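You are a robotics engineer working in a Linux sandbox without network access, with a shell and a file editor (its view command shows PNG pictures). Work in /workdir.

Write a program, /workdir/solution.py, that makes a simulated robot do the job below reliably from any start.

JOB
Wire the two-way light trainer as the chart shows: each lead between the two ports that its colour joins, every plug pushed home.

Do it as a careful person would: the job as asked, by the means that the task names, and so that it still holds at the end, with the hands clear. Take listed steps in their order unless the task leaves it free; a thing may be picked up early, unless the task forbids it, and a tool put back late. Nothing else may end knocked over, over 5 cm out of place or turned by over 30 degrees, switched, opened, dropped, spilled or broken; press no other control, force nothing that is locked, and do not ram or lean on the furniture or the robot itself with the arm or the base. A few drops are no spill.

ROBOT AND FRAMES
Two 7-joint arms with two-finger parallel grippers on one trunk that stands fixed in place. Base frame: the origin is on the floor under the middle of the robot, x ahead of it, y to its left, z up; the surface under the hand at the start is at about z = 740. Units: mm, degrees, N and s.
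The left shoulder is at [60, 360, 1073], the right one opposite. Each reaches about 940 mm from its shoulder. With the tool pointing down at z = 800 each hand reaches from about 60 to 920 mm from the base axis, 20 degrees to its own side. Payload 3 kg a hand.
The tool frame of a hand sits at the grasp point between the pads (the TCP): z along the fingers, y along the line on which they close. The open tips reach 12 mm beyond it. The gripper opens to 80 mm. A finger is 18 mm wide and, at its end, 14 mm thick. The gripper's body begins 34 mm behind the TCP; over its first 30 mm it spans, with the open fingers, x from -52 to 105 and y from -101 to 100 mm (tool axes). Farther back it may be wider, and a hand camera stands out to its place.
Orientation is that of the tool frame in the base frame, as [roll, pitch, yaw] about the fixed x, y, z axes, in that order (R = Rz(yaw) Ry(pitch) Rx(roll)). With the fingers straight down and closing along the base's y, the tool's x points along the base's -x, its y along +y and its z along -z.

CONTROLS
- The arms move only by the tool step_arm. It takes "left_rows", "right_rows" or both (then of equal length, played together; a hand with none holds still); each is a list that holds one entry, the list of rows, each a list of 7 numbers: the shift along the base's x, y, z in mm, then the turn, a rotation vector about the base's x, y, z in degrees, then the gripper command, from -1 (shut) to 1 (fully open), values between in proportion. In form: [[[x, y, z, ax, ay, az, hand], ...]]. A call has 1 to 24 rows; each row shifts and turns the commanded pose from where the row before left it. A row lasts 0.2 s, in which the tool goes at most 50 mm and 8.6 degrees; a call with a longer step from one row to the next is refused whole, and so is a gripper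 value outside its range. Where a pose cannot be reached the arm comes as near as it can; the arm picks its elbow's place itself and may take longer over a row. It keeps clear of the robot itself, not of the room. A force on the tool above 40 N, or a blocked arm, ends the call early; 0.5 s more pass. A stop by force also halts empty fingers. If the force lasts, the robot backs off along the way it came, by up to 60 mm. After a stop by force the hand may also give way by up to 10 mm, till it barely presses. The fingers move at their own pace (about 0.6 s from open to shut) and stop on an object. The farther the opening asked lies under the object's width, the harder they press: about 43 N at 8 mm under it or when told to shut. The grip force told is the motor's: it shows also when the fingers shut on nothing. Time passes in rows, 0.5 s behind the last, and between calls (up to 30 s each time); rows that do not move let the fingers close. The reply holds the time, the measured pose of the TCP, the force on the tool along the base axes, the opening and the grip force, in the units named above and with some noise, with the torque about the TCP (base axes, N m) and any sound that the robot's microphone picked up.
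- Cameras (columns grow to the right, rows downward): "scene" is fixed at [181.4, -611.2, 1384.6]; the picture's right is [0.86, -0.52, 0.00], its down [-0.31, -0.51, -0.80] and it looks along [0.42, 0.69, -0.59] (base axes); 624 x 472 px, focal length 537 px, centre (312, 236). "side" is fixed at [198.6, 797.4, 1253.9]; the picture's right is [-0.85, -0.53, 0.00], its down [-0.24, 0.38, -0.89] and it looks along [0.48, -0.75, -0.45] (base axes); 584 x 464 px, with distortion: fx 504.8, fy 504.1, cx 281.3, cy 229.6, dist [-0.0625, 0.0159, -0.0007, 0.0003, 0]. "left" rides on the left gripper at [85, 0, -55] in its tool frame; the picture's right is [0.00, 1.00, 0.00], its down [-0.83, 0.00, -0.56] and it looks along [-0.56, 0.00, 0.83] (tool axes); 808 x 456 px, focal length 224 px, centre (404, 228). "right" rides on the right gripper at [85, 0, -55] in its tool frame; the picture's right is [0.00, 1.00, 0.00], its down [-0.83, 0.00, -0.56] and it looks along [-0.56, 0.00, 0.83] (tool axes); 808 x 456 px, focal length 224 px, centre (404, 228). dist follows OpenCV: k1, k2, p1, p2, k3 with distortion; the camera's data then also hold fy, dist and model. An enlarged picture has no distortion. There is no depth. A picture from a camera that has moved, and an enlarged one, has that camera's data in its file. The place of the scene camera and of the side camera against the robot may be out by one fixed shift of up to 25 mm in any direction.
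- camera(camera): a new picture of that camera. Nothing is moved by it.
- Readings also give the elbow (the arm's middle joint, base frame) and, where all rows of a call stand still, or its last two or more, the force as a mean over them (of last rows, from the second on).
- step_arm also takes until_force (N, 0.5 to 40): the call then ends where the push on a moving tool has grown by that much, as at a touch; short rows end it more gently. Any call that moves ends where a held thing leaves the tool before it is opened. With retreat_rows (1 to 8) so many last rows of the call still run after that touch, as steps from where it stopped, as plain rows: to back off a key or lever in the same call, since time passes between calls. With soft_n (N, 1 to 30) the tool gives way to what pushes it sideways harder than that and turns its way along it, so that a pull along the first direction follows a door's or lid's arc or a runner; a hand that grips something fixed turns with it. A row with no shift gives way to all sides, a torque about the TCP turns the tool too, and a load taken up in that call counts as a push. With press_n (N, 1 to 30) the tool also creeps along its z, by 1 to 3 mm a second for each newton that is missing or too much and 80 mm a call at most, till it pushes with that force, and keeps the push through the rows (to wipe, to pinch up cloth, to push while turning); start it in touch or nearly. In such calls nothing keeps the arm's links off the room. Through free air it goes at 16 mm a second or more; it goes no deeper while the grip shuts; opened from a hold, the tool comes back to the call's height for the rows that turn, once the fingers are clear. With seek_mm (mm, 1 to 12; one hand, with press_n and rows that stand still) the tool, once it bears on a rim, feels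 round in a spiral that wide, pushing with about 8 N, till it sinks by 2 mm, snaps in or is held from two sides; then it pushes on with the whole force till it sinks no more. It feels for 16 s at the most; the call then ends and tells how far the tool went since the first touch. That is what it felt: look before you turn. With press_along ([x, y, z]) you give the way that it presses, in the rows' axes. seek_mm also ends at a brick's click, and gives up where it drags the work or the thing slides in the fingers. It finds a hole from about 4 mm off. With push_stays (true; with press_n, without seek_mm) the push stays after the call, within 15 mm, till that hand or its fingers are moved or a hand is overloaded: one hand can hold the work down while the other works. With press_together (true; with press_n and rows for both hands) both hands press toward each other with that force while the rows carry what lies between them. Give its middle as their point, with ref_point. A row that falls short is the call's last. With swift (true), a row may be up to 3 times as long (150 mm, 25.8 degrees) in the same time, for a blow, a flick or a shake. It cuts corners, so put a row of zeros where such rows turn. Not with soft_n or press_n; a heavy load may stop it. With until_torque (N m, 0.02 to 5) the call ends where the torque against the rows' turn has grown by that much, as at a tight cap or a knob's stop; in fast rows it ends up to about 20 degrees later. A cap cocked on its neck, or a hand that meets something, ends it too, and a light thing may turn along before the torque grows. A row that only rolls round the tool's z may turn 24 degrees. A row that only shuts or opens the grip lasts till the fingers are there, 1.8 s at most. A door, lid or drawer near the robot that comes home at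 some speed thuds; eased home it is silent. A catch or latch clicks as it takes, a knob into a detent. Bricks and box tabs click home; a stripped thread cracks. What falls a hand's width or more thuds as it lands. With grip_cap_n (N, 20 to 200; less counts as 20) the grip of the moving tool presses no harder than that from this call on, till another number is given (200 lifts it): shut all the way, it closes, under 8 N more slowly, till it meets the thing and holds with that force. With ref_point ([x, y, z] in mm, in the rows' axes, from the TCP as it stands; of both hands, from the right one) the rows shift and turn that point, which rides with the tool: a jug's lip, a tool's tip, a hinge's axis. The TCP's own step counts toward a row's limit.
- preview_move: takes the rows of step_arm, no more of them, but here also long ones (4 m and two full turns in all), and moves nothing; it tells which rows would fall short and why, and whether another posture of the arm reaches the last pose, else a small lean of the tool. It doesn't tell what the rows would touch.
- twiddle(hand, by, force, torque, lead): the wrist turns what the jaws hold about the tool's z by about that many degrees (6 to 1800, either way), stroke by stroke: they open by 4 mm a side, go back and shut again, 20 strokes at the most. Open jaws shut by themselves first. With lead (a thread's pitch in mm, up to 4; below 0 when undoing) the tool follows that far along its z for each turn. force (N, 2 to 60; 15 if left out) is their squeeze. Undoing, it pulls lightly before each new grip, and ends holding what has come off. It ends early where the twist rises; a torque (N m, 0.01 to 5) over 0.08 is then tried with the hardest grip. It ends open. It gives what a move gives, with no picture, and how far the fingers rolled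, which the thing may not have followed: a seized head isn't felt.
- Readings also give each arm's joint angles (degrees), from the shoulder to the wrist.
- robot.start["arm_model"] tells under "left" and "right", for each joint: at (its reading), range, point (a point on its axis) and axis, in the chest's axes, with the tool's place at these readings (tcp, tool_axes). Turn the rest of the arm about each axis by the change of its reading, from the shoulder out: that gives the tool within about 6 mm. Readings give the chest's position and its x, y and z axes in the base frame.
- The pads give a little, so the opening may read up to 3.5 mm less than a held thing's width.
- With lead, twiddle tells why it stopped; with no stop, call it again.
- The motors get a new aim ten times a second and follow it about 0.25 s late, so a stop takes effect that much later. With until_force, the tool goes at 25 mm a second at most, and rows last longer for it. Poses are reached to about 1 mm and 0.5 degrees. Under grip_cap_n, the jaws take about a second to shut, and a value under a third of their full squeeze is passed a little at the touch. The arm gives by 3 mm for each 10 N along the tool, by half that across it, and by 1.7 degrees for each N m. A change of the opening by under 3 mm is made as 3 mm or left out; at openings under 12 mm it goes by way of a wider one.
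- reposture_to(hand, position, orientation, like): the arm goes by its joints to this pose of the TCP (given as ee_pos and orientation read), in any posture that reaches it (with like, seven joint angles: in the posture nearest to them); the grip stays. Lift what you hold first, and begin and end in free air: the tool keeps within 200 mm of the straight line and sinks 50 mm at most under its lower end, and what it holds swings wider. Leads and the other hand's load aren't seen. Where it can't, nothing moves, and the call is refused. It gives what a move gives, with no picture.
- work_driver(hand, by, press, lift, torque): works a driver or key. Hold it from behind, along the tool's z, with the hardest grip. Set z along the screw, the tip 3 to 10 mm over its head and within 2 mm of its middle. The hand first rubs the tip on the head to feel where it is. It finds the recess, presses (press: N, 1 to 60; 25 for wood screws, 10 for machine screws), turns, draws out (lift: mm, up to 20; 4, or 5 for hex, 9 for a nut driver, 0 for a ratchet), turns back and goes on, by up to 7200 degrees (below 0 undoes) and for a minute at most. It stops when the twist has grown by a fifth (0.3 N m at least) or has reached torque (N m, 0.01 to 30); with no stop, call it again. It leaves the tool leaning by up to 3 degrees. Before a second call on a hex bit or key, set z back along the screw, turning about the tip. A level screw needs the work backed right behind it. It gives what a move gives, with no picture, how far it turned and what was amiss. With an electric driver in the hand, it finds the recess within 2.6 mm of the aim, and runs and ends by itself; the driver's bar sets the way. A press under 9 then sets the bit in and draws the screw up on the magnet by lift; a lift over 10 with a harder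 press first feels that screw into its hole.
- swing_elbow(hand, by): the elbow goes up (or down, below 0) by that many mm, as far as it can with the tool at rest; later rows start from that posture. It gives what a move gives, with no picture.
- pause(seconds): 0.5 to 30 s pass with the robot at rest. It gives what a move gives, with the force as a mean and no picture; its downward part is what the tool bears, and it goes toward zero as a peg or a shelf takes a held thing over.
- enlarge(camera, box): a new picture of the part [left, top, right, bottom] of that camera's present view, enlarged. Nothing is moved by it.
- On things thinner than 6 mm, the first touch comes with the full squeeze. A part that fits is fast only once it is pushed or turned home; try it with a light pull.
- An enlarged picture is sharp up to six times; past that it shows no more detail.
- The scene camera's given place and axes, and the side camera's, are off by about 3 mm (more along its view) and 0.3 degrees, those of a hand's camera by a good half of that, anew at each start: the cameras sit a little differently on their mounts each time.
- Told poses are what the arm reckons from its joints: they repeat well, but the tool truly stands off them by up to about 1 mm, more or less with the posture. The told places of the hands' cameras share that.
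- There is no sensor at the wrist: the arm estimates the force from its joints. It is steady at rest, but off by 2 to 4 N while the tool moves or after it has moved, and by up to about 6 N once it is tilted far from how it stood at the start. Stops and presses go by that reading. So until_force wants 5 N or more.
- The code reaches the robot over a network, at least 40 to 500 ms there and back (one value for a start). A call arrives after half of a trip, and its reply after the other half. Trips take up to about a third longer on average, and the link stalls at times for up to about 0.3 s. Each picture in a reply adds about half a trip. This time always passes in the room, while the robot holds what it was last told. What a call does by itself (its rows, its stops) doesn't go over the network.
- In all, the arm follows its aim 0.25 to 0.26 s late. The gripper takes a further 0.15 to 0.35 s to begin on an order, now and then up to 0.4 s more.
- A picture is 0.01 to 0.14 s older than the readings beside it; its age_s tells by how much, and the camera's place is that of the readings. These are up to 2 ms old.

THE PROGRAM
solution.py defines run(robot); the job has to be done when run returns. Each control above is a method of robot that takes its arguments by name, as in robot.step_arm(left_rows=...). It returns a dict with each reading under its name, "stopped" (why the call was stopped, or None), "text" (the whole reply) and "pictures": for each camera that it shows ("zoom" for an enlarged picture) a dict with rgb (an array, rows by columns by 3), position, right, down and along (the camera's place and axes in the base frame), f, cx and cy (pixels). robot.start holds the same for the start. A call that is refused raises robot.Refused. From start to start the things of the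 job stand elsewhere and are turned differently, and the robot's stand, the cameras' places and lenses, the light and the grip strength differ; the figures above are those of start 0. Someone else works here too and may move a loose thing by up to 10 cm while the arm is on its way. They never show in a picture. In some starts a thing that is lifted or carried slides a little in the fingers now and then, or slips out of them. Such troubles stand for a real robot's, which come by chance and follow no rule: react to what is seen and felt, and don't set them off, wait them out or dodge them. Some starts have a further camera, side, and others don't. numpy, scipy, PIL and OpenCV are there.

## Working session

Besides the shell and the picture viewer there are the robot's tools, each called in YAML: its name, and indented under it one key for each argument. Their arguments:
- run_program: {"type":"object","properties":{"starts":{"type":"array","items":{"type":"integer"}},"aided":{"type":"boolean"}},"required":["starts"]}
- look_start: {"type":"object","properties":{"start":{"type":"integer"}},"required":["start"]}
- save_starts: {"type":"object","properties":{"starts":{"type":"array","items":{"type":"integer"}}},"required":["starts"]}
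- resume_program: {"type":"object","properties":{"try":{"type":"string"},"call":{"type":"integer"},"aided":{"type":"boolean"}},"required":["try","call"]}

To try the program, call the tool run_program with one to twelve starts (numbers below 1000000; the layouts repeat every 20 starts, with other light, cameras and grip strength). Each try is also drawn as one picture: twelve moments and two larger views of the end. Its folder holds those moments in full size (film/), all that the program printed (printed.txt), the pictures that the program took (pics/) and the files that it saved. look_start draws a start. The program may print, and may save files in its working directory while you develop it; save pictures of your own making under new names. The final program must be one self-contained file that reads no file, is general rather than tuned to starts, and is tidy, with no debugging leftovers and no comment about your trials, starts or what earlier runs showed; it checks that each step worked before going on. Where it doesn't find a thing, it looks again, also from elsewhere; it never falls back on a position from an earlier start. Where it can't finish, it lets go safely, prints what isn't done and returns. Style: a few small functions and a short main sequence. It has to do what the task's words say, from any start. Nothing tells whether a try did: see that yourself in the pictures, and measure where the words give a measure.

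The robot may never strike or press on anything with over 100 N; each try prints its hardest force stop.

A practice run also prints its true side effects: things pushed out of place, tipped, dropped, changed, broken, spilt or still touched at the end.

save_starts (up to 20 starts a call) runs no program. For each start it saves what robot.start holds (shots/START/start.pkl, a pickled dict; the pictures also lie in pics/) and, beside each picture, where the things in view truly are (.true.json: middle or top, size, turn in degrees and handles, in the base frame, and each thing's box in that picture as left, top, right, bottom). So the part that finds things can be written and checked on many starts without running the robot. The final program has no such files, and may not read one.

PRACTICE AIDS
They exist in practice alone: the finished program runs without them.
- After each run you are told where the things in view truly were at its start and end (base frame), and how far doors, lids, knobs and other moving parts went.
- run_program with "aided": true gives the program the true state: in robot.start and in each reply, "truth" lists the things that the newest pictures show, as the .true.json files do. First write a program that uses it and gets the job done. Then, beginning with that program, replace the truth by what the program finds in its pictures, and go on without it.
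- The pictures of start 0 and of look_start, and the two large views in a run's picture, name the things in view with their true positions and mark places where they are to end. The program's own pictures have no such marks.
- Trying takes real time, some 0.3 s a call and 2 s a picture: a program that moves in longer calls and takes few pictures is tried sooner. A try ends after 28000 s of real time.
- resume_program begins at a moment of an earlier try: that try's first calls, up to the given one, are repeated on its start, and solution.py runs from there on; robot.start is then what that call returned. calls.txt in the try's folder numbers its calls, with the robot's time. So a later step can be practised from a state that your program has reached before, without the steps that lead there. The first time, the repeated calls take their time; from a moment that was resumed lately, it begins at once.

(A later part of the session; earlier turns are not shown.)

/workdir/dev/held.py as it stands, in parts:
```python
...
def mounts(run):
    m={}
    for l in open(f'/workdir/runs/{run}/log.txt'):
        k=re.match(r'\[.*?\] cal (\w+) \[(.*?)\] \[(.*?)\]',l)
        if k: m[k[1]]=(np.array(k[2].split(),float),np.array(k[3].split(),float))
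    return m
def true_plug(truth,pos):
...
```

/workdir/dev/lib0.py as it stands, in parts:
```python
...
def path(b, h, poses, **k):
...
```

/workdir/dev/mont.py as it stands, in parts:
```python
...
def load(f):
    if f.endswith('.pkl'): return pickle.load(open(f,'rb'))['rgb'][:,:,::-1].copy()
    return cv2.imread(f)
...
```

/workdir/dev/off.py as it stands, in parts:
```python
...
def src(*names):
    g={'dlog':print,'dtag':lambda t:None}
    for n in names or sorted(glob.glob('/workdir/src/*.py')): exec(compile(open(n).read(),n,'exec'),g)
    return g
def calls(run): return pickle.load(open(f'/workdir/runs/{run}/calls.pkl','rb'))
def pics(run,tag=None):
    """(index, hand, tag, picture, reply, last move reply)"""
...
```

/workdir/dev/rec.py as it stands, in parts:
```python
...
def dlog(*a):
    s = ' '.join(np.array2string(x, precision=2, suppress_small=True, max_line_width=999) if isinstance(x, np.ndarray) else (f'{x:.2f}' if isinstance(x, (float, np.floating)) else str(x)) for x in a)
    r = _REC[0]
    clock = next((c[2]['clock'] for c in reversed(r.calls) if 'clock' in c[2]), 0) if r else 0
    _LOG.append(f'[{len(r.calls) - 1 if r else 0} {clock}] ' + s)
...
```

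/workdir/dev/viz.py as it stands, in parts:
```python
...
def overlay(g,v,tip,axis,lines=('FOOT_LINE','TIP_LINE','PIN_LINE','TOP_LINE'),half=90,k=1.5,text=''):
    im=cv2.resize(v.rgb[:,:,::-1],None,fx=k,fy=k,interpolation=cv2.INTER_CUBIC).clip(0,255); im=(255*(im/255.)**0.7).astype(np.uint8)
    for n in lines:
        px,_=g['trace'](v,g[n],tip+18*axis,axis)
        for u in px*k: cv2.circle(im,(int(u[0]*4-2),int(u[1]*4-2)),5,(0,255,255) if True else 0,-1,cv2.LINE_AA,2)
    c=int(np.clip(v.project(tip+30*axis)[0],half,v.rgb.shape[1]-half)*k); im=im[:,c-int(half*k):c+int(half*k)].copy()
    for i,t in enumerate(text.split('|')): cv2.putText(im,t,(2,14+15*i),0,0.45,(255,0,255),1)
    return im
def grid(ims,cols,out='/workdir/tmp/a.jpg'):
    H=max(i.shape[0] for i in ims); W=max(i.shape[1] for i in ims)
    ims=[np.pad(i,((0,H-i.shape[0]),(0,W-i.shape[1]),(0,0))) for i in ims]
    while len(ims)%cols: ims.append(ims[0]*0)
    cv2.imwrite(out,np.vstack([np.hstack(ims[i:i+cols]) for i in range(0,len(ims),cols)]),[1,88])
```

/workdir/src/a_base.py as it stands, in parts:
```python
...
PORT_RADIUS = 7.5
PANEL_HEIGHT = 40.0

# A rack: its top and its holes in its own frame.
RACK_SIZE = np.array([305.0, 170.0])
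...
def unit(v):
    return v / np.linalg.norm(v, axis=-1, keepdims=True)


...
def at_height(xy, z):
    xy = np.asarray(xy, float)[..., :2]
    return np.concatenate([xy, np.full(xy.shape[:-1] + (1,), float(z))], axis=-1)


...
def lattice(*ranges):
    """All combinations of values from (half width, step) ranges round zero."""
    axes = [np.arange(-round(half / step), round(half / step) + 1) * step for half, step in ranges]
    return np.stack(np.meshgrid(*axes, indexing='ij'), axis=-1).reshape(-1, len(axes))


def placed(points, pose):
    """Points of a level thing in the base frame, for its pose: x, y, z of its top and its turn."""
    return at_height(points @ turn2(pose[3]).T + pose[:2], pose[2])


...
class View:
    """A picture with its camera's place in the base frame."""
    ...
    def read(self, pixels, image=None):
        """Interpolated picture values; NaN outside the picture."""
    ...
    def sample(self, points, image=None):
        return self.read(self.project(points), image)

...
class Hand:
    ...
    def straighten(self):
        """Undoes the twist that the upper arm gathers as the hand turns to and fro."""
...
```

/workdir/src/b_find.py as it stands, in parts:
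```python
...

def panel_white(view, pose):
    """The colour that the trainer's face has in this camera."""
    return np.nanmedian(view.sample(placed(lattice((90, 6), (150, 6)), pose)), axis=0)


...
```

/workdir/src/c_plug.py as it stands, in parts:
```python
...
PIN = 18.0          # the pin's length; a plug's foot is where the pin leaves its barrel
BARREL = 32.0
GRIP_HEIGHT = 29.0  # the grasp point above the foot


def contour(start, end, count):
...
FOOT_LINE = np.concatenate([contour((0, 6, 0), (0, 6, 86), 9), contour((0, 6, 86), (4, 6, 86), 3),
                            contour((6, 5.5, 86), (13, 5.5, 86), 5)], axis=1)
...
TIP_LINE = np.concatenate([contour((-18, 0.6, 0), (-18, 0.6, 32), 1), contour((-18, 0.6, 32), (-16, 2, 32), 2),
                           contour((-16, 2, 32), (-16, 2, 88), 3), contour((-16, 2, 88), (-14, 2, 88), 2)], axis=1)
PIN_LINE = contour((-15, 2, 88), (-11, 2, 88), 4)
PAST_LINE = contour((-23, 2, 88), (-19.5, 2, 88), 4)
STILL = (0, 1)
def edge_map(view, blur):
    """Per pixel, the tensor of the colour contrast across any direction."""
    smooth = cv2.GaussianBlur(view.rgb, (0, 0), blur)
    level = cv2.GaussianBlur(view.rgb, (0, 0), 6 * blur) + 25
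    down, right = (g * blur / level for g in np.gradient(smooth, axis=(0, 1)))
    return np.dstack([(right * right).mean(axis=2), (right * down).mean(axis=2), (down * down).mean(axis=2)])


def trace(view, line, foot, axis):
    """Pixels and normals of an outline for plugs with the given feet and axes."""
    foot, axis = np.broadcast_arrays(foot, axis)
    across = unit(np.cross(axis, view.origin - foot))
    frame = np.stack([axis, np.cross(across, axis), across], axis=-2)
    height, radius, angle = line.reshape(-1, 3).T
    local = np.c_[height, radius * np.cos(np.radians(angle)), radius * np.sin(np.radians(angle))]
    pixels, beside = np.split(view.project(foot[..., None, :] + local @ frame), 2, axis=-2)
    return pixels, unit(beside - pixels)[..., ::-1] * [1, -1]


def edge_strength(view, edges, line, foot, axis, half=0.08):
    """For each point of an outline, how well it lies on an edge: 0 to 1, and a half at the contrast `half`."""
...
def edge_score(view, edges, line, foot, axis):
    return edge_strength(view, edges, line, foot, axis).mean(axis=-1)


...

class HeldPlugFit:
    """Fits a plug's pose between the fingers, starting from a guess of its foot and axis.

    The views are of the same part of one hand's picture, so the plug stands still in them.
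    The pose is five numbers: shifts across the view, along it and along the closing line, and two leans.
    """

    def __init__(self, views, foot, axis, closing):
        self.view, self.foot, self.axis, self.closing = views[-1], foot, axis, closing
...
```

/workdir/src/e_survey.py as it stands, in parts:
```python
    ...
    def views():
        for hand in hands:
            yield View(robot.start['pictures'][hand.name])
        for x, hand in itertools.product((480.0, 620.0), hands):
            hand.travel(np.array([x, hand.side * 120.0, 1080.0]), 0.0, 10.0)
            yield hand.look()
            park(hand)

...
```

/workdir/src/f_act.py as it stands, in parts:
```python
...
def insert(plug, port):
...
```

```bash
cd /workdir
python3 - <<'E'
s=open('src/c_plug.py').read()
i=s.index('class HeldPlugFit')
s=s[:i]+'''def swung(swing):
    """In a hand's frame: the axis of a plug whose tip is swung towards the camera, and its side that faces it."""
    cos, sin = np.cos(np.radians(swing)), np.sin(np.radians(swing))
    return np.stack([-sin, 0 * sin, -cos], axis=-1), np.stack([cos, 0 * sin, -sin], axis=-1)


class HeldPlugFit:
    """Fits a plug's pose between the fingers, in the hand's frame, given where it was last known to be.

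    The views are of the same part of the hand's picture, so the plug stands still in them.
    A pose is the nearest point of the foot's rim, which the picture pins best (across the view,
    along it and along the closing line), the swing and a small lean towards one finger.
    """

    def __init__(self, views, foot, swing):
        self.view = views[-1]
        self.coarse, self.fine = ([edge_map(view, blur) for view in views] for blur in (2.2, 1.2))
        axis, front = swung(swing)
        self.arm = (PIVOT - foot) @ axis
        self.pivot, self.rim = foot + self.arm * axis, foot + 6 * front
        sight = unit(self.rim - self.view.origin)
        self.shifts = np.array([unit(np.cross([0, 1, 0], sight)), sight, [0, 1, 0]])
        self.best = np.array([0, 0, 0, swing, 0.0])
        self.quality = self.fit_barrel()
        self.pin_quality = self.fit_pin()
        self.fit_distance()
        self.foot, axis = self.pose(self.best)
        self.tip, self.swing = self.foot - PIN * axis, self.best[3]

    def pose(self, q):
        axis, front = swung(q[..., 3])
        return self.rim + q[..., :3] @ self.shifts - 6 * front, unit(axis + np.radians(q[..., 4:]) * [0, 1, 0])

    def oddness(self, foot, axis):
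        """How unlikely a pose is: a plug swings between the pads easily, but seldom slides."""
        slide = ((self.pivot - foot) * axis).sum(axis=-1) - self.arm
        aside = np.cross(self.pivot - foot, axis)[..., 1]
        return np.log1p(slide ** 2) + 1.5 * np.log1p((aside / 2.5) ** 2)

    def improve(self, score, *ranges):
        return self.choose(score, self.best + lattice(*ranges))

    def choose(self, score, trials):
        scores = score(*self.pose(trials))
        self.best = trials[scores.argmax()]
        return scores.max()

    def outline(self, maps, doubt=0.0):
        return lambda foot, axis: (np.mean([edge_score(self.view, edges, FOOT_LINE, foot, axis) for edges in maps], axis=0)
                                   - doubt * self.oddness(foot, axis))

    def fit_barrel(self):
        trials = lattice((16, 0.4), (21, 3), (1.6, 0.4), (16, 8), STILL)
        reach = self.rim + trials[:, :3] @ self.shifts - self.pivot
        length = np.maximum(np.hypot(reach[:, 0], reach[:, 2]), 6)
        trials[:, 3] += np.degrees(np.arctan2(reach[:, 0], reach[:, 2]) - np.arcsin(6 / length))
        self.choose(self.outline(self.coarse[-1:], 0.008), trials[(abs(length - self.arm) < 14) & (abs(trials[:, 3]) < 70)])
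        self.improve(self.outline(self.coarse, 0.008), (0.6, 0.2), (4, 1), (0.4, 0.2), (9, 3), (2, 2))
        return self.improve(self.outline(self.fine), (0.2, 0.05), (2, 0.5), (0.2, 0.05), (2, 2), STILL)

    def fit_pin(self):
        def score(foot, axis):
            tip, side, past = (np.array([edge_strength(self.view, edges, line, foot, axis, 0.03) for edges in self.fine])
                               for line in (TIP_LINE, PIN_LINE, PAST_LINE))
            common = np.sqrt(tip.mean(axis=0) * tip.min(axis=0)).mean(axis=-1)
            ends = side.mean(axis=0).mean(axis=-1) - past.min(axis=0).mean(axis=-1)
            return common + 0.4 * ends + 0.5 * self.outline(self.coarse, 0.04)(foot, axis)

        self.improve(score, STILL, STILL, STILL, (20, 0.5), (3, 0.75))
        self.improve(self.outline(self.fine), (0.3, 0.05), (1, 0.5), (0.3, 0.05), STILL, STILL)
        return self.improve(score, STILL, STILL, STILL, (2, 0.25), (1, 0.25))

    def fit_distance(self):
        """The barrel's width tells its distance only roughly, so the likelier pose along the line of sight is taken."""
        steps = np.arange(-8, 8.01, 0.1)
        trials = self.best + steps[:, None] * np.r_[unit(self.shifts @ (self.pose(self.best)[0] - self.view.origin)), 0, 0]
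        self.choose(lambda foot, axis: -self.oddness(foot, axis) - (steps / 3.5) ** 2, trials)
'''
s=s.replace("GRIP_HEIGHT = 29.0  # the grasp point above the foot\n","GRIP_HEIGHT = 29.0  # the grasp point above the foot\nPIVOT = np.array([0.0, 0.0, 6.0])  # about where a plug swings between the pads, in the hand's frame\n")
open('src/c_plug.py','w').write(s)
E
cat > dev/fit_test.py <<'E'
# builds (once) and evaluates held-plug pairs with truth
import sys; sys.path.insert(0,'/workdir/dev')
from held import *
import multiprocessing as mp
g=src(); g['dlog']=lambda *a:None; globals().update(g)
def build(runs):
    D=[]
    for run in runs:
        M=mounts(run); P=pics(run); prev=None
        for a,b in zip(P,P[1:]):
            if (a[2],b[2]) in(('first','second'),('t1','t2')):
                h=b[1]; views=[]
                for p in(a,b):
                    pos,rot=pose(p[5],h); v=View(p[3],M[h][0],False); views.append((p[3],rot.inv().apply(v.origin-pos),rot.inv().apply(v.axes)))
                tp=true_plug(b[4].get('truth') or b[5].get('truth') or [],pos)
                T=None
                if tp and np.linalg.norm(tp[1]-pos)<32:
                    ax=rot.inv().apply(tp[2]); T=(tp[0],rot.inv().apply(tp[1]-29*tp[2]-pos),np.degrees(np.arctan2(-ax[0],-ax[2])))
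                D.append((run,b[0],views,T))
    return D
def mk(d):
    out=[]
    for p,o,ax in d[2]:
        v=View(p); v.origin,v.axes=o,ax; out.append(v)
    return out
def one(k):
    d=D[k]; t0=time.time(); V=mk(d); f=HeldPlugFit(V,np.array([0,0,28.5]),0.0)
    return k,f.tip,f.swing,f.quality,f.pin_quality,time.time()-t0,f.pose(f.best)[1]
if __name__=='__main__':
    if sys.argv[1]=='build':
        D=build([os.path.basename(d) for a in sys.argv[3:] for d in sorted(glob.glob(f'/workdir/runs/{a}*'))]); pickle.dump(D,open(f'/workdir/tmp/{sys.argv[2]}.pkl','wb')); print(len(D),sum(d[3] is not None for d in D)); sys.exit()
    D=pickle.load(open(f'/workdir/tmp/{sys.argv[1]}.pkl','rb'))[::int(sys.argv[2])]
    R=mp.Pool(2).map(one,range(len(D))); E=[]; bad=[]
    for k,tip,sw,q,pq,t,ax in R:
        T=D[k][3]
        if T is None or abs(T[2])>60:
            if T is None and (q<0.45 or abs(sw)>10): bad.append((k,f'{D[k][0][4:]}@{D[k][1]}|s{sw:.0f} q{q:.2f}/{pq:.2f}'))
            continue
        s=unit(T[1]-D[k][2][0][1]); e=tip-T[1]; E.append([T[2],sw-T[2],e@np.cross([0,1,0],s),e@s,e[0],q,pq,t])
        if abs(sw-T[2])>4.5 or abs(E[-1][2])>1.8 or abs(E[-1][3])>3.5: bad.append((k,f'{D[k][0][4:]}@{D[k][1]}|s{sw:.0f}/{T[2]:.0f} q{q:.2f}/{pq:.2f}|a{E[-1][2]:.1f} d{E[-1][3]:.1f}'))
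    E=np.array(E)
    for lo,hi in((-60,-15),(-15,-6),(-6,6),(6,18),(18,32),(32,60)):
        e=E[(E[:,0]>lo)&(E[:,0]<=hi)]
        if len(e): print((lo,hi),len(e),'median',np.median(e[:,1:],0),'mad',1.5*np.median(abs(e[:,1:5]-np.median(e[:,1:5],0)),0))
    print(len(bad),'bad of',len(D))
    if bad: grid([overlay(g,mk(D[k])[1],R[k][1],R[k][6],lines=('FOOT_LINE','TIP_LINE'),half=110,k=0.85,text=t) for k,t in bad[:20]],10)
E
export OMP_NUM_THREADS=1; python3 dev/fit_test.py build piv 021 && python3 dev/fit_test.py build std 020 && time python3 dev/fit_test.py piv 2
```

```text
193 163
237 163
(-60, -15) 2 median [-7.82 -1.95 -2.69  0.71  0.72  0.97  1.01] mad [11.38  4.37  1.17  3.77]
(-6, 6) 8 median [-0.12  0.57 -0.3   0.83  0.68  1.28  1.09] mad [0.21 0.44 0.65 0.36]
(6, 18) 11 median [-0.6   0.33  0.43  0.06  0.68  1.23  0.98] mad [0.49 0.37 0.58 0.46]
(18, 32) 19 median [0.39 0.91 0.43 0.35 0.69 1.33 0.91] mad [0.95 0.58 0.67 0.52]
(32, 60) 20 median [1.49 0.79 0.06 0.65 0.75 1.25 0.88] mad [1.82 0.5  0.85 0.94]
19 bad of 97
real	0m51.999s
user	1m19.638s
sys	0m13.681s
```

View /workdir/tmp/a.jpg

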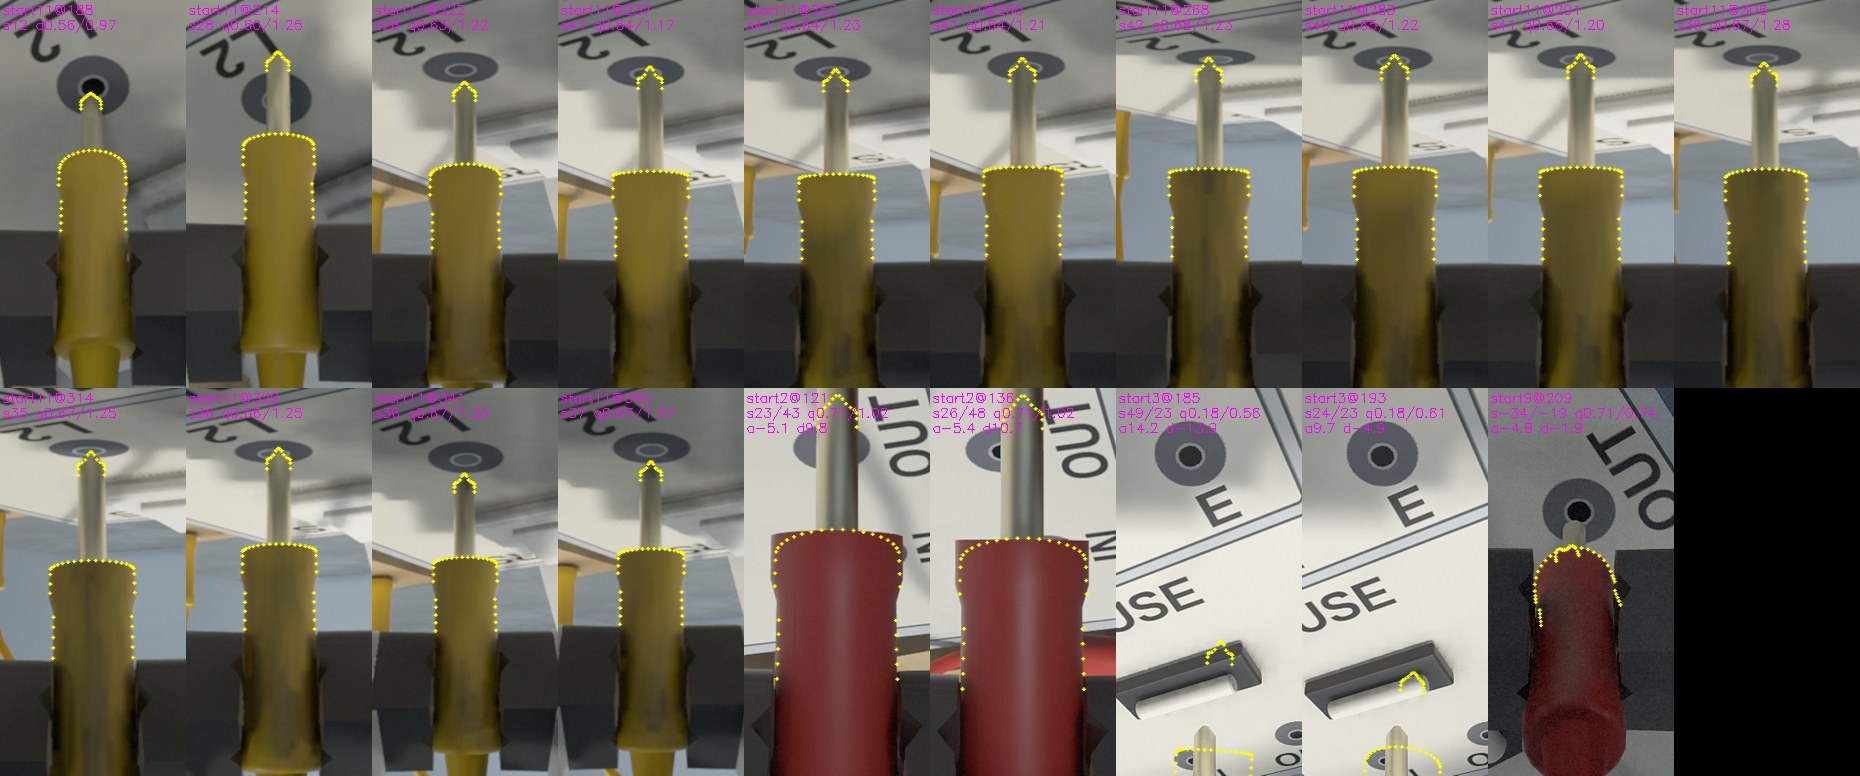

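```bash
cd /workdir && export OMP_NUM_THREADS=1; time python3 dev/fit_test.py std 1
```

```text
(-60, -15) 4 median [ 3.26  5.98 -2.71  6.09  0.5   0.91  1.11] mad [4.51 8.05 3.29 7.95]
(-15, -6) 15 median [ 0.2   0.6  -0.9   0.95  0.63  1.2   1.07] mad [0.8  0.97 0.83 1.07]
(-6, 6) 130 median [-0.16  0.46 -0.38  0.66  0.65  1.21  1.1 ] mad [0.75 0.74 1.26 1.06]
(6, 18) 3 median [-0.15  0.63  0.72  0.19  0.67  1.22  1.16] mad [0.48 0.36 0.22 0.16]
(32, 60) 2 median [ 1.37  1.23 -2.37  2.36  0.69  1.15  1.1 ] mad [0.59 0.21 0.62 0.18]
28 bad of 237
real	2m14.845s
user	3m41.769s
sys	0m35.328s
```

View /workdir/tmp/a.jpg

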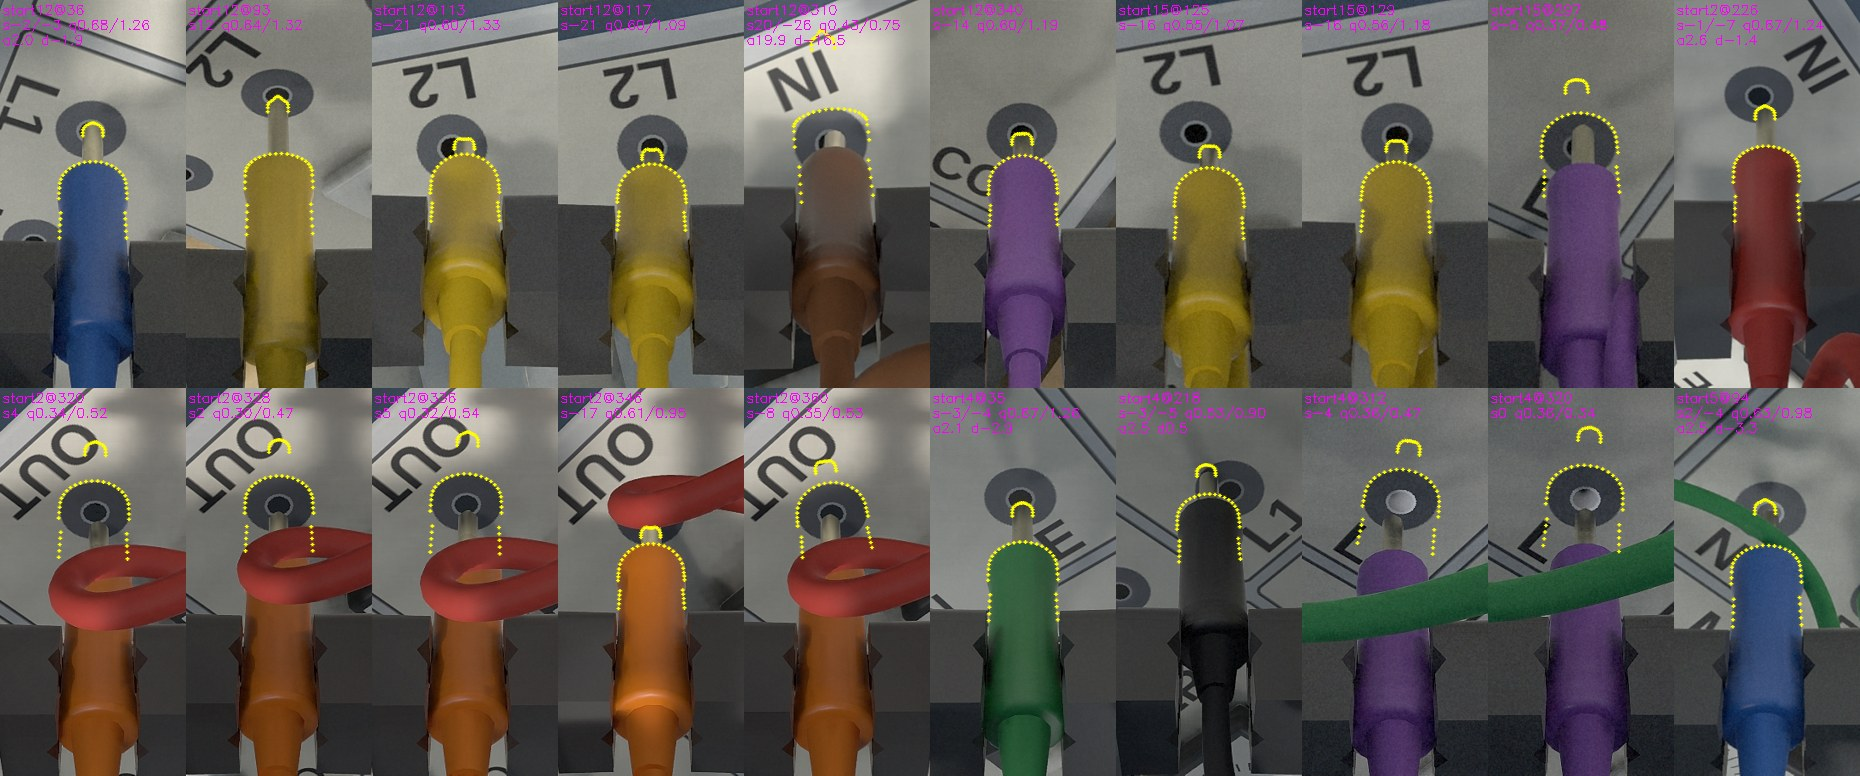

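```bash
cd /workdir && python3 - <<'E'
s=open('src/c_plug.py').read()
s=s.replace('''    smooth = cv2.GaussianBlur(view.rgb, (0, 0), blur)
    level = cv2.GaussianBlur(view.rgb, (0, 0), 6 * blur) + 25
''','''    grey = view.rgb.mean(axis=2)
    smooth = cv2.GaussianBlur(2.2 * view.rgb - 1.2 * grey[..., None], (0, 0), blur)
    level = cv2.GaussianBlur(grey, (0, 0), 6 * blur)[..., None] + 25
''')
s=s.replace('''def trace(view''','''def still_edges(views, blur):
    """The edges that all the views have in common."""
    maps = np.array([edge_map(view, blur) for view in views])
    weakest = (maps[..., 0] + maps[..., 2]).argmin(axis=0)
    return np.take_along_axis(maps, weakest[None, ..., None], axis=0)[0]


def trace(view''')
s=s.replace('''        self.coarse, self.fine = ([edge_map(view, blur) for view in views] for blur in (2.2, 1.2))
''','''        self.coarse, self.fine = still_edges(views, 2.2), still_edges(views, 1.2)
        self.each = [edge_map(view, 1.2) for view in views]
''')
s=s.replace('''    def outline(self, maps, doubt=0.0):
        return lambda foot, axis: (np.mean([edge_score(self.view, edges, FOOT_LINE, foot, axis) for edges in maps], axis=0)
                                   - doubt * self.oddness(foot, axis))''','''    def outline(self, edges, doubt=0.0):
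        return lambda foot, axis: edge_score(self.view, edges, FOOT_LINE, foot, axis) - doubt * self.oddness(foot, axis)''')
s=s.replace("self.coarse[-1:]","self.coarse").replace("for edges in self.fine])","for edges in self.each])")
open('src/c_plug.py','w').write(s)
s=open('dev/fit_test.py').read()
s=s.replace("(q<0.45 or abs(sw)>10)","(q<0.55)").replace("abs(E[-1][2])>1.8","abs(E[-1][2])>2.7 or q<0.55")
open('dev/fit_test.py','w').write(s)
E
export OMP_NUM_THREADS=1; time python3 dev/fit_test.py std 1
```

```text
(-60, -15) 4 median [ 0.77  0.91 -0.47  0.78  0.6   1.22  1.16] mad [0.6  0.4  1.27 0.81]
(-15, -6) 15 median [ 0.05  0.6  -0.9   1.01  0.65  1.25  1.08] mad [1.06 0.75 0.77 1.05]
(-6, 6) 130 median [-0.21  0.49 -0.48  0.66  0.66  1.26  1.11] mad [0.74 0.77 1.2  1.03]
(6, 18) 3 median [-0.15  0.72  0.85  0.11  0.66  1.26  1.2 ] mad [0.85 0.08 0.6  0.41]
(32, 60) 2 median [ 1.24  1.22 -2.44  2.39  0.7   1.24  1.13] mad [0.78 0.22 0.72 0.23]
22 bad of 237
real	2m16.183s
user	3m50.405s
sys	0m29.792s
```

View /workdir/tmp/a.jpg

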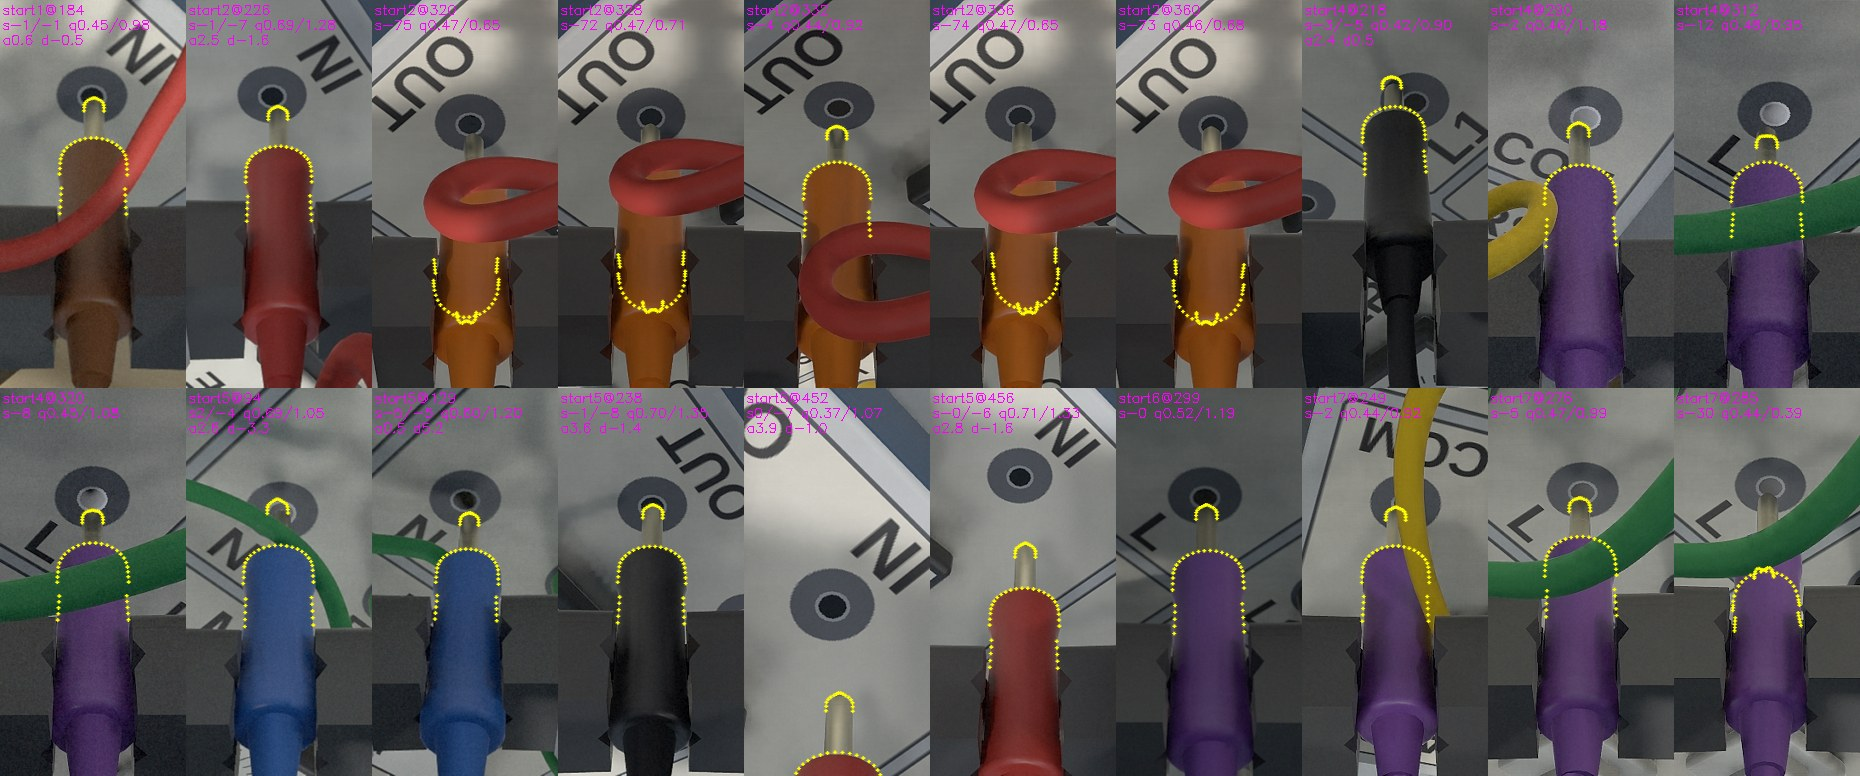

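```bash
cd /workdir && sed -i 's/(abs(trials\[:, 3\]) < 70)/(abs(trials[:, 3] - 10) < 56)/' src/c_plug.py && python3 - <<'E'
s=open('src/b_find.py').read()
s=s.replace('''def panel_white(''','''def face_print(view, pose, margin=0):
    """The lines and letters on the trainer's face as a map in its frame, if it stood at that pose."""
    half = FACE_SIZE // 2 + margin
    grid = np.mgrid[-half[0]:half[0] + 1, -half[1]:half[1] + 1].transpose(1, 2, 0)
    grey = np.log(view.sample(placed(grid, pose)).mean(axis=2) + 15)
    return np.clip(np.nan_to_num(cv2.GaussianBlur(grey, (0, 0), 2.5) - cv2.GaussianBlur(grey, (0, 0), 0.8)), -0.1, 0.1)


def follow_trainer(view, face, pose, reach):
    """The trainer's pose within `reach` mm of that one, by the print on its face; None if it is not seen there."""
    def match(turn, margin):
        turned = pose + [0, 0, 0, turn]
        scores = cv2.matchTemplate(face_print(view, turned, margin), face, cv2.TM_CCORR) / (face ** 2).sum()
        scores = cv2.resize(scores, None, fx=5, fy=5, interpolation=cv2.INTER_CUBIC) if margin < 5 else scores
        spot = (np.array(np.unravel_index(scores.argmax(), scores.shape)) + 0.5) / len(scores) - 0.5
        return scores.max(), np.r_[placed(spot * (2 * margin + 1), turned), turned[3]]

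    for margin, turns in ((reach, lattice((reach / 250, 0.015))), (4, lattice((0.012, 0.002)))):
        score, pose = max((match(turn, margin) for turn in turns[:, 0]), key=lambda found: found[0])
    dlog('follow', pose, score)
    return pose if score > 0.2 else None


def panel_white(''')
open('src/b_find.py','w').write(s)
s=open('src/a_base.py').read()
s=s.replace("PANEL_HEIGHT = 40.0\n","PANEL_HEIGHT = 40.0\nFACE_SIZE = np.array([230, 340])\n")
open('src/a_base.py','w').write(s)
E
cat > /tmp/t.py <<'E'
import sys; sys.path.insert(0,'/workdir/dev')
from held import *
g=src(); S=[]; g['dlog']=lambda *a:S.append(a); globals().update(g)
ims=[]
for run in sys.argv[1:]:
    M=mounts(run); P=pics(run); tr=np.mean([m[1] for m in M.values()],axis=0)
    face=np.median([face_print(View(p[3],M[p[1]][0]),M[p[1]][1]) for p in P if p[2]=='cal'],axis=0).astype(np.float32)
    out=[]; t0=time.time()
    for p in P:
        if p[2]=='after':
            v=View(p[3],M[p[1]][0]); follow_trainer(v,face,tr,15); d=S[-1][1]-tr
            out.append(f'{p[1][0]}{d[0]:+.1f},{d[1]:+.1f},{np.degrees(d[3]):+.1f}:{S[-1][2]:.2f}'); last=v
    print(run,f'{time.time()-t0:.0f}s',*out)
    t0=time.time(); follow_trainer(last,face,tr+[60,-70,0,.3],120); print(S[-1][1]-tr,S[-1][2],time.time()-t0); follow_trainer(last,face,tr+[60,-70,0,.3],15); print(S[-1][2])
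    ims+=[cv2.cvtColor((128-1200*f[::-1,::-1]).astype(np.uint8),cv2.COLOR_GRAY2BGR) for f in(face,face_print(last,tr))]
grid(ims,4)
E
python3 /tmp/t.py 020_start4 020_start6 020_start9 020_start12
```

```text
020_start4 7s l+0.5,+0.8,+0.3:0.75 l+0.8,+0.5,+0.2:0.81 r-0.6,-0.4,-0.1:0.77 r-3.8,+0.3,+0.9:0.74 l-2.5,+1.4,+1.1:0.73 r-2.9,+0.8,+0.9:0.63 r-2.6,+0.4,+0.7:0.75 l-2.7,+1.4,+1.0:0.75 l-1.9,+0.9,+1.1:0.73 l-1.9,+1.5,+1.2:0.60 r-1.9,+0.7,+0.7:0.36 r-3.5,+0.5,+0.7:0.76 r-3.1,+1.6,+0.9:0.59 r-4.1,+0.7,+0.9:0.58 l-2.5,+1.0,+1.0:0.64
[-2.46  0.84  0.    0.02] 0.6378052 4.3487842082977295
0.04575186
020_start6 7s l+0.6,-0.2,-0.1:0.70 l+1.0,-0.0,-0.1:0.83 r-0.4,+0.4,+0.0:0.69 r-0.6,+0.2,+0.1:0.67 l+0.4,+0.4,-0.1:0.60 l-0.2,+0.4,-0.2:0.19 l+0.6,-0.6,-0.2:0.73 l+1.2,-0.6,+0.0:0.70 l+1.2,+0.2,-0.1:0.56 r-0.4,+0.6,+0.1:0.67 r-0.2,+0.2,+0.1:0.50 r-2.2,+0.3,-0.5:0.70 r-2.2,-0.1,-0.3:0.47 r-1.6,+0.1,-0.5:0.33 r-1.8,-0.3,-0.5:0.61 l-0.6,-0.8,-0.7:0.66 l-0.6,-0.8,-0.7:0.59 l-1.0,-0.2,-0.7:0.70 l-0.6,-0.8,-0.7:0.67
[-0.75 -0.8   0.   -0.01] 0.6703887 3.0319936275482178
0.047532633
020_start9 5s l-0.6,-0.3,-0.1:0.70 l-0.5,-0.5,-0.1:0.80 r+1.0,-0.0,+0.0:0.74 r+0.5,-0.5,+0.2:0.72 l-0.4,+0.1,-0.1:0.57 r+0.9,-0.3,+0.1:0.72 r+0.7,+0.7,+0.0:0.74 l-0.2,-0.2,+0.1:0.22 l-0.8,-0.1,-0.1:0.72 r+0.3,+0.5,+0.1:0.72 l+0.4,-0.1,-0.1:0.57 r-5.3,-1.0,-1.4:0.52
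[-5.32 -1.13  0.   -0.02] 0.51728714 3.435974597930908
0.04717291
020_start12 7s r+0.2,+0.4,+0.0:0.79 r+0.0,+0.0,+0.1:0.60 l+0.2,-0.2,-0.1:0.71 r+0.2,+0.2,+0.1:0.47 r-0.1,+0.8,+0.0:0.71 l+0.2,-0.6,+0.0:0.71 l-0.0,-0.2,+0.0:0.68 r-0.4,+0.4,+0.1:0.70 r+0.0,+0.4,+0.0:0.82 l+0.4,-0.4,+0.0:0.65 l+0.2,-0.2,+0.0:0.46 r-0.4,+0.4,+0.1:0.58 l+0.2,-0.4,+0.0:0.06 l+0.4,-0.6,-0.1:0.57 r-0.4,+0.2,+0.1:0.56 r+0.2,+0.2,+0.1:0.59 r+0.4,+0.6,+0.0:0.41 r+0.4,+0.6,+0.0:0.72 l+0.2,-0.6,+0.0:0.61 l-0.0,-0.4,-0.1:0.60
[ 0.12 -0.44  0.    0.  ] 0.60038275 3.766345500946045
0.06188716
```

View /workdir/tmp/a.jpg

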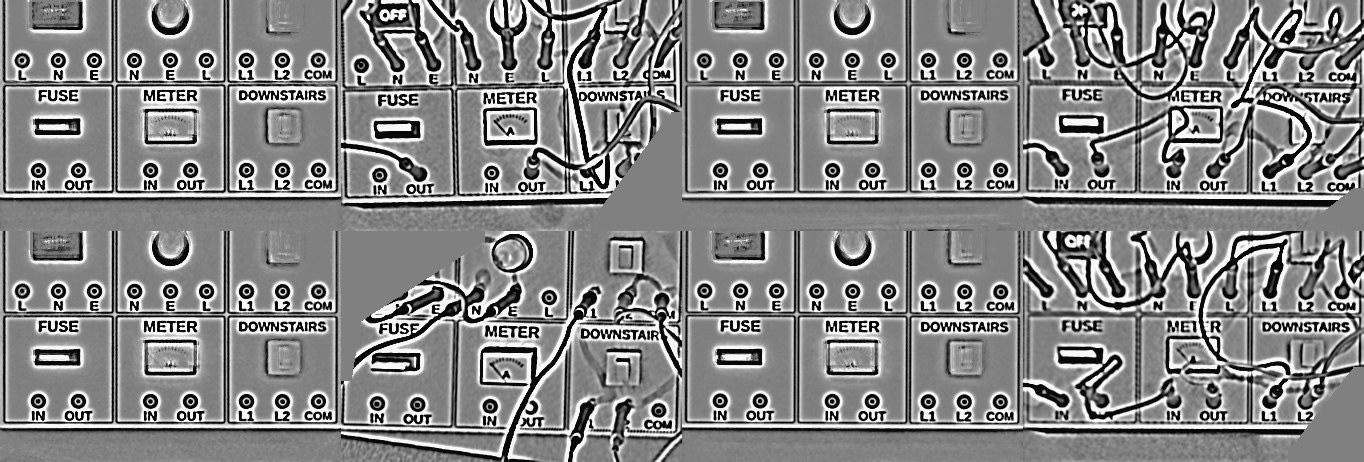

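```bash
cd /workdir
cat > /tmp/t.py <<'E'
import sys; sys.path.insert(0,'/workdir/dev')
from held import *
g=src(); globals().update(g)
ok=[]
for s in (1,2,4,5,6,7,9,12,15):
    run=f'020_start{s}'; C=calls(run)
    for i,(n,k,r,t) in enumerate(C):
        if t=='push' and n=='step_arm':
            h='left' if 'left_rows' in k else 'right'; pos,rot=pose(r,h); tp=true_plug(r.get('truth') or [],pos)
            if not tp or np.linalg.norm(tp[1]-pos)>30: continue
            e=C[i-1][2]; F0=rot.inv().apply(e[h+'_contact_force']); F=rot.inv().apply(r[h+'_contact_force']); Mo=rot.inv().apply(r[h+'_moment']); M0=rot.inv().apply(e[h+'_moment'])
            b=unit(at_height(rot.apply([1,0,0]),0)); l=rot.apply([0,1,0]); p0,r0=pose(e,h); te=true_plug(e.get('truth') or [],p0)
            row=f'{s}@{i} z{tp[1][2]:.0f} tilt b{np.degrees(tp[2]@b):+.1f} l{np.degrees(tp[2]@l):+.1f} | enter z{te[1][2]:.0f} b{np.degrees(te[2]@b):+.1f} l{np.degrees(te[2]@l):+.1f} F0{F0.round(1)} F{F.round(1)} M{(Mo-M0).round(2)} drift{rot.inv().apply(pos-p0).round(1)[:2]}'
            if r.get('heard')!='snap': print(row)
            else: ok.append(row)
print(len(ok)); print(*ok[::9],sep='\n')
E
python3 /tmp/t.py
```

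```text
1@95 z795 tilt b+1.9 l-0.7 | enter z804 b+0.0 l+0.0 F0[-1.3 -1.1 -3.2] F[ -4.4  -1.5 -19.8] M[-0.19 -0.06  0.01] drift[ 2.3 -0.5]
1@205 z796 tilt b+1.9 l-0.6 | enter z804 b+0.9 l+0.4 F0[-1.7  0.6 -6.6] F[-1.5  0.7 -6.8] M[-0.09  0.13  0.03] drift[0.1 0.1]
2@93 z796 tilt b+0.8 l+0.4 | enter z804 b+0.0 l-0.2 F0[-3.7  0.8 -8. ] F[-1.2  0.1 -5.8] M[-0.09 -0.06  0.06] drift[0.8 0.3]
2@191 z796 tilt b+0.6 l-0.7 | enter z804 b+0.0 l+0.1 F0[-0.2  0.9 -3.4] F[ 1.5  1.8 -2.1] M[ 0.2  -0.03  0.02] drift[0.9 0.4]
4@123 z798 tilt b-2.0 l+0.3 | enter z803 b+0.8 l+0.6 F0[ 0.1 -0.6 -5.8] F[-0.9 -1.3 -2.8] M[ 0.21 -0.43  0.01] drift[-2.4  0.1]
4@231 z802 tilt b+7.8 l+1.5 | enter z805 b+1.1 l+3.4 F0[-2.4 -1.2 -1.9] F[ -5.6  -2.5 -24.8] M[-0.2  -0.23  0.07] drift[ 4.3 -0.6]
4@366 z795 tilt b-35.8 l-33.8 | enter z806 b-25.1 l-0.4 F0[-1.9  2.3 -6. ] F[ -9.8  -0.9 -13.6] M[-0.21  0.12  0.08] drift[-1.6 -1.7]
4@388 z796 tilt b-54.8 l-0.6 | enter z811 b-54.8 l-0.6 F0[-1.5  0.6 -2.7] F[ -5.4   9.7 -19.2] M[ 0.63  0.04 -0.1 ] drift[6.4 1. ]
4@413 z795 tilt b-56.0 l-0.9 | enter z811 b-56.0 l-0.9 F0[-0.3  1.1 -1.7] F[ -9.7   1.9 -10.1] M[ 0.18  0.37 -0.19] drift[ 3.8 -0.8]
4@427 z796 tilt b-56.6 l+0.8 | enter z811 b-56.4 l+0.8 F0[-1.5  0.5  0.3] F[ -4.8   9.6 -18.7] M[ 0.5   0.02 -0.04] drift[4.7 1.3]
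4@440 z798 tilt b-56.7 l-0.9 | enter z811 b-56.6 l+0.8 F0[-1.1 -0.1 -0.1] F[ -9.7   7.4 -18.2] M[ 0.75  0.45 -0.01] drift[ 3.3 -0.4]
5@106 z793 tilt b+1.0 l-0.2 | enter z803 b+0.0 l-0.1 F0[ 2.1 -0.7 -5.4] F[ -1.   -3.4 -26.1] M[-0.16 -0.17  0.25] drift[ 0.8 -0.3]
5@118 z798 tilt b+3.0 l+0.0 | enter z808 b+0.0 l+0.3 F0[-3.7  0.3 -8. ] F[-1.8  0.4 -4.3] M[-0.12  0.45  0.01] drift[ 0.4 -0.1]
5@168 z796 tilt b+0.0 l+0.2 | enter z804 b+0.0 l+0.2 F0[ 0.6 -0.  -4.4] F[-0.7 -1.1 -2.1] M[ 0.06 -0.09 -0.02] drift[-1.9 -0.3]
5@249 z798 tilt b+1.8 l-1.0 | enter z803 b+2.4 l-1.9 F0[ 1.9  0.8 -6.3] F[ 1.8  1.3 -2.7] M[-0.01 -0.07  0.04] drift[ 0.5 -0.3]
6@96 z795 tilt b+1.8 l+1.0 | enter z803 b+1.3 l+1.7 F0[ 1.6 -1.3 -6.1] F[  1.7  -2.5 -25. ] M[ 0.22  0.12 -0.13] drift[-1.1 -0.3]
6@179 z796 tilt b+1.8 l+0.7 | enter z804 b+0.0 l-0.1 F0[-3.1  2.  -7. ] F[ -6.5   4.3 -28.5] M[-0.1   0.13  0.07] drift[1.4 0.1]
6@409 z795 tilt b+0.0 l-0.0 | enter z804 b-0.8 l-0.6 F0[ 0.2  1.2 -5.6] F[ 1.   0.6 -5.6] M[ 0.01 -0.37  0.01] drift[-3.   0.4]
7@39 z796 tilt b+2.0 l+0.1 | enter z804 b+1.0 l-0.1 F0[-0.6 -0.4 -0.7] F[-1.3  0.1 -1.3] M[-0.03  0.1  -0.04] drift[ 0.5 -0.1]
7@174 z797 tilt b+1.9 l-0.9 | enter z804 b+1.8 l+0.6 F0[ 0.1  0.9 -0.2] F[3.  0.8 0.3] M[ 0.08 -0.25  0.15] drift[0.7 0.1]
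12@273 z795 tilt b-1.7 l-0.9 | enter z803 b-2.0 l-0.1 F0[ 1.3 -0.5 -5.7] F[ 2.5 -1.7  3.7] M[-0.   -0.02  0.08] drift[0.5 0.2]
15@62 z795 tilt b+1.7 l+1.2 | enter z804 b+0.0 l+0.2 F0[-0.1 -0.8 -4.4] F[ -0.2   0.9 -20.6] M[ 0.13 -0.04  0.09] drift[-0.5  0.2]
15@90 z796 tilt b-1.5 l+1.4 | enter z804 b+0.0 l+0.1 F0[ 2.2 -2.6 -5.7] F[  7.3  -7.5 -25.3] M[ 0.17 -0.01 -0.08] drift[-2.8  0. ]
92
1@39 z791 tilt b-0.5 l-0.9 | enter z803 b+0.0 l-0.1 F0[-1.   2.5 -4.6] F[ -0.7   8.9 -23. ] M[-0.25  0.36  0.14] drift[-0.8 -0.6]
1@276 z791 tilt b+0.0 l+0.1 | enter z803 b+0.0 l+0.1 F0[ 1.7 -4.9 -4.9] F[  2.8 -11.8 -24.7] M[ 0.21 -0.16  0.09] drift[-1.3  0.1]
2@229 z791 tilt b+0.0 l-0.1 | enter z803 b+1.2 l-1.1 F0[ 0.6  1.1 -5.2] F[  3.8   7.4 -25. ] M[-0.49 -0.15 -0.05] drift[-0.1 -0.3]
4@344 z791 tilt b+0.8 l-0.1 | enter z804 b+0.0 l+0.4 F0[-1.5 -0.2 -3.6] F[ -1.9   7.7 -23.8] M[-0.07 -0.   -0.03] drift[ 0.1 -0.6]
5@337 z791 tilt b+0.0 l+0.1 | enter z804 b+0.4 l-0.8 F0[ 1.  -0.1 -3.1] F[ 11.2   4.  -18.3] M[-0.12 -0.   -0.03] drift[-5.2 -0.2]
6@367 z791 tilt b-0.5 l-0.3 | enter z804 b+0.0 l+0.5 F0[-1.7  4.4 -6.3] F[  2.4  12.8 -24.5] M[-0.19 -0.04  0.09] drift[-1.  -0.3]
7@349 z791 tilt b-0.9 l-0.3 | enter z804 b+0.0 l+0.2 F0[ 1.4 -0.7 -1.3] F[  4.8   7.  -19.5] M[-0.07  0.08 -0.11] drift[-1.4 -0.6]
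9@183 z791 tilt b+0.0 l-0.0 | enter z804 b+0.0 l-0.0 F0[-1.   0.4 -5.2] F[  3.8   9.3 -27.1] M[0.07 0.29 0.23] drift[-1.1 -0.1]
12@180 z791 tilt b+0.0 l+0.2 | enter z804 b+0.0 l+0.2 F0[ 1.9  2.1 -4.8] F[  2.1   8.4 -23.4] M[ 0.06 -0.18 -0.01] drift[-1.1  0.1]
15@154 z791 tilt b+0.7 l-0.9 | enter z804 b+0.0 l-0.2 F0[ 0.5  3.1 -4.7] F[  2.8   8.4 -21.5] M[-0.39  0.29 -0.11] drift[-1.4 -0.2]
15@430 z791 tilt b+0.0 l-0.1 | enter z805 b+0.0 l-0.1 F0[ 0.   0.1 -3.6] F[  5.8   5.3 -20.2] M[0.17 0.13 0.1 ] drift[-0.9 -0.1]
```

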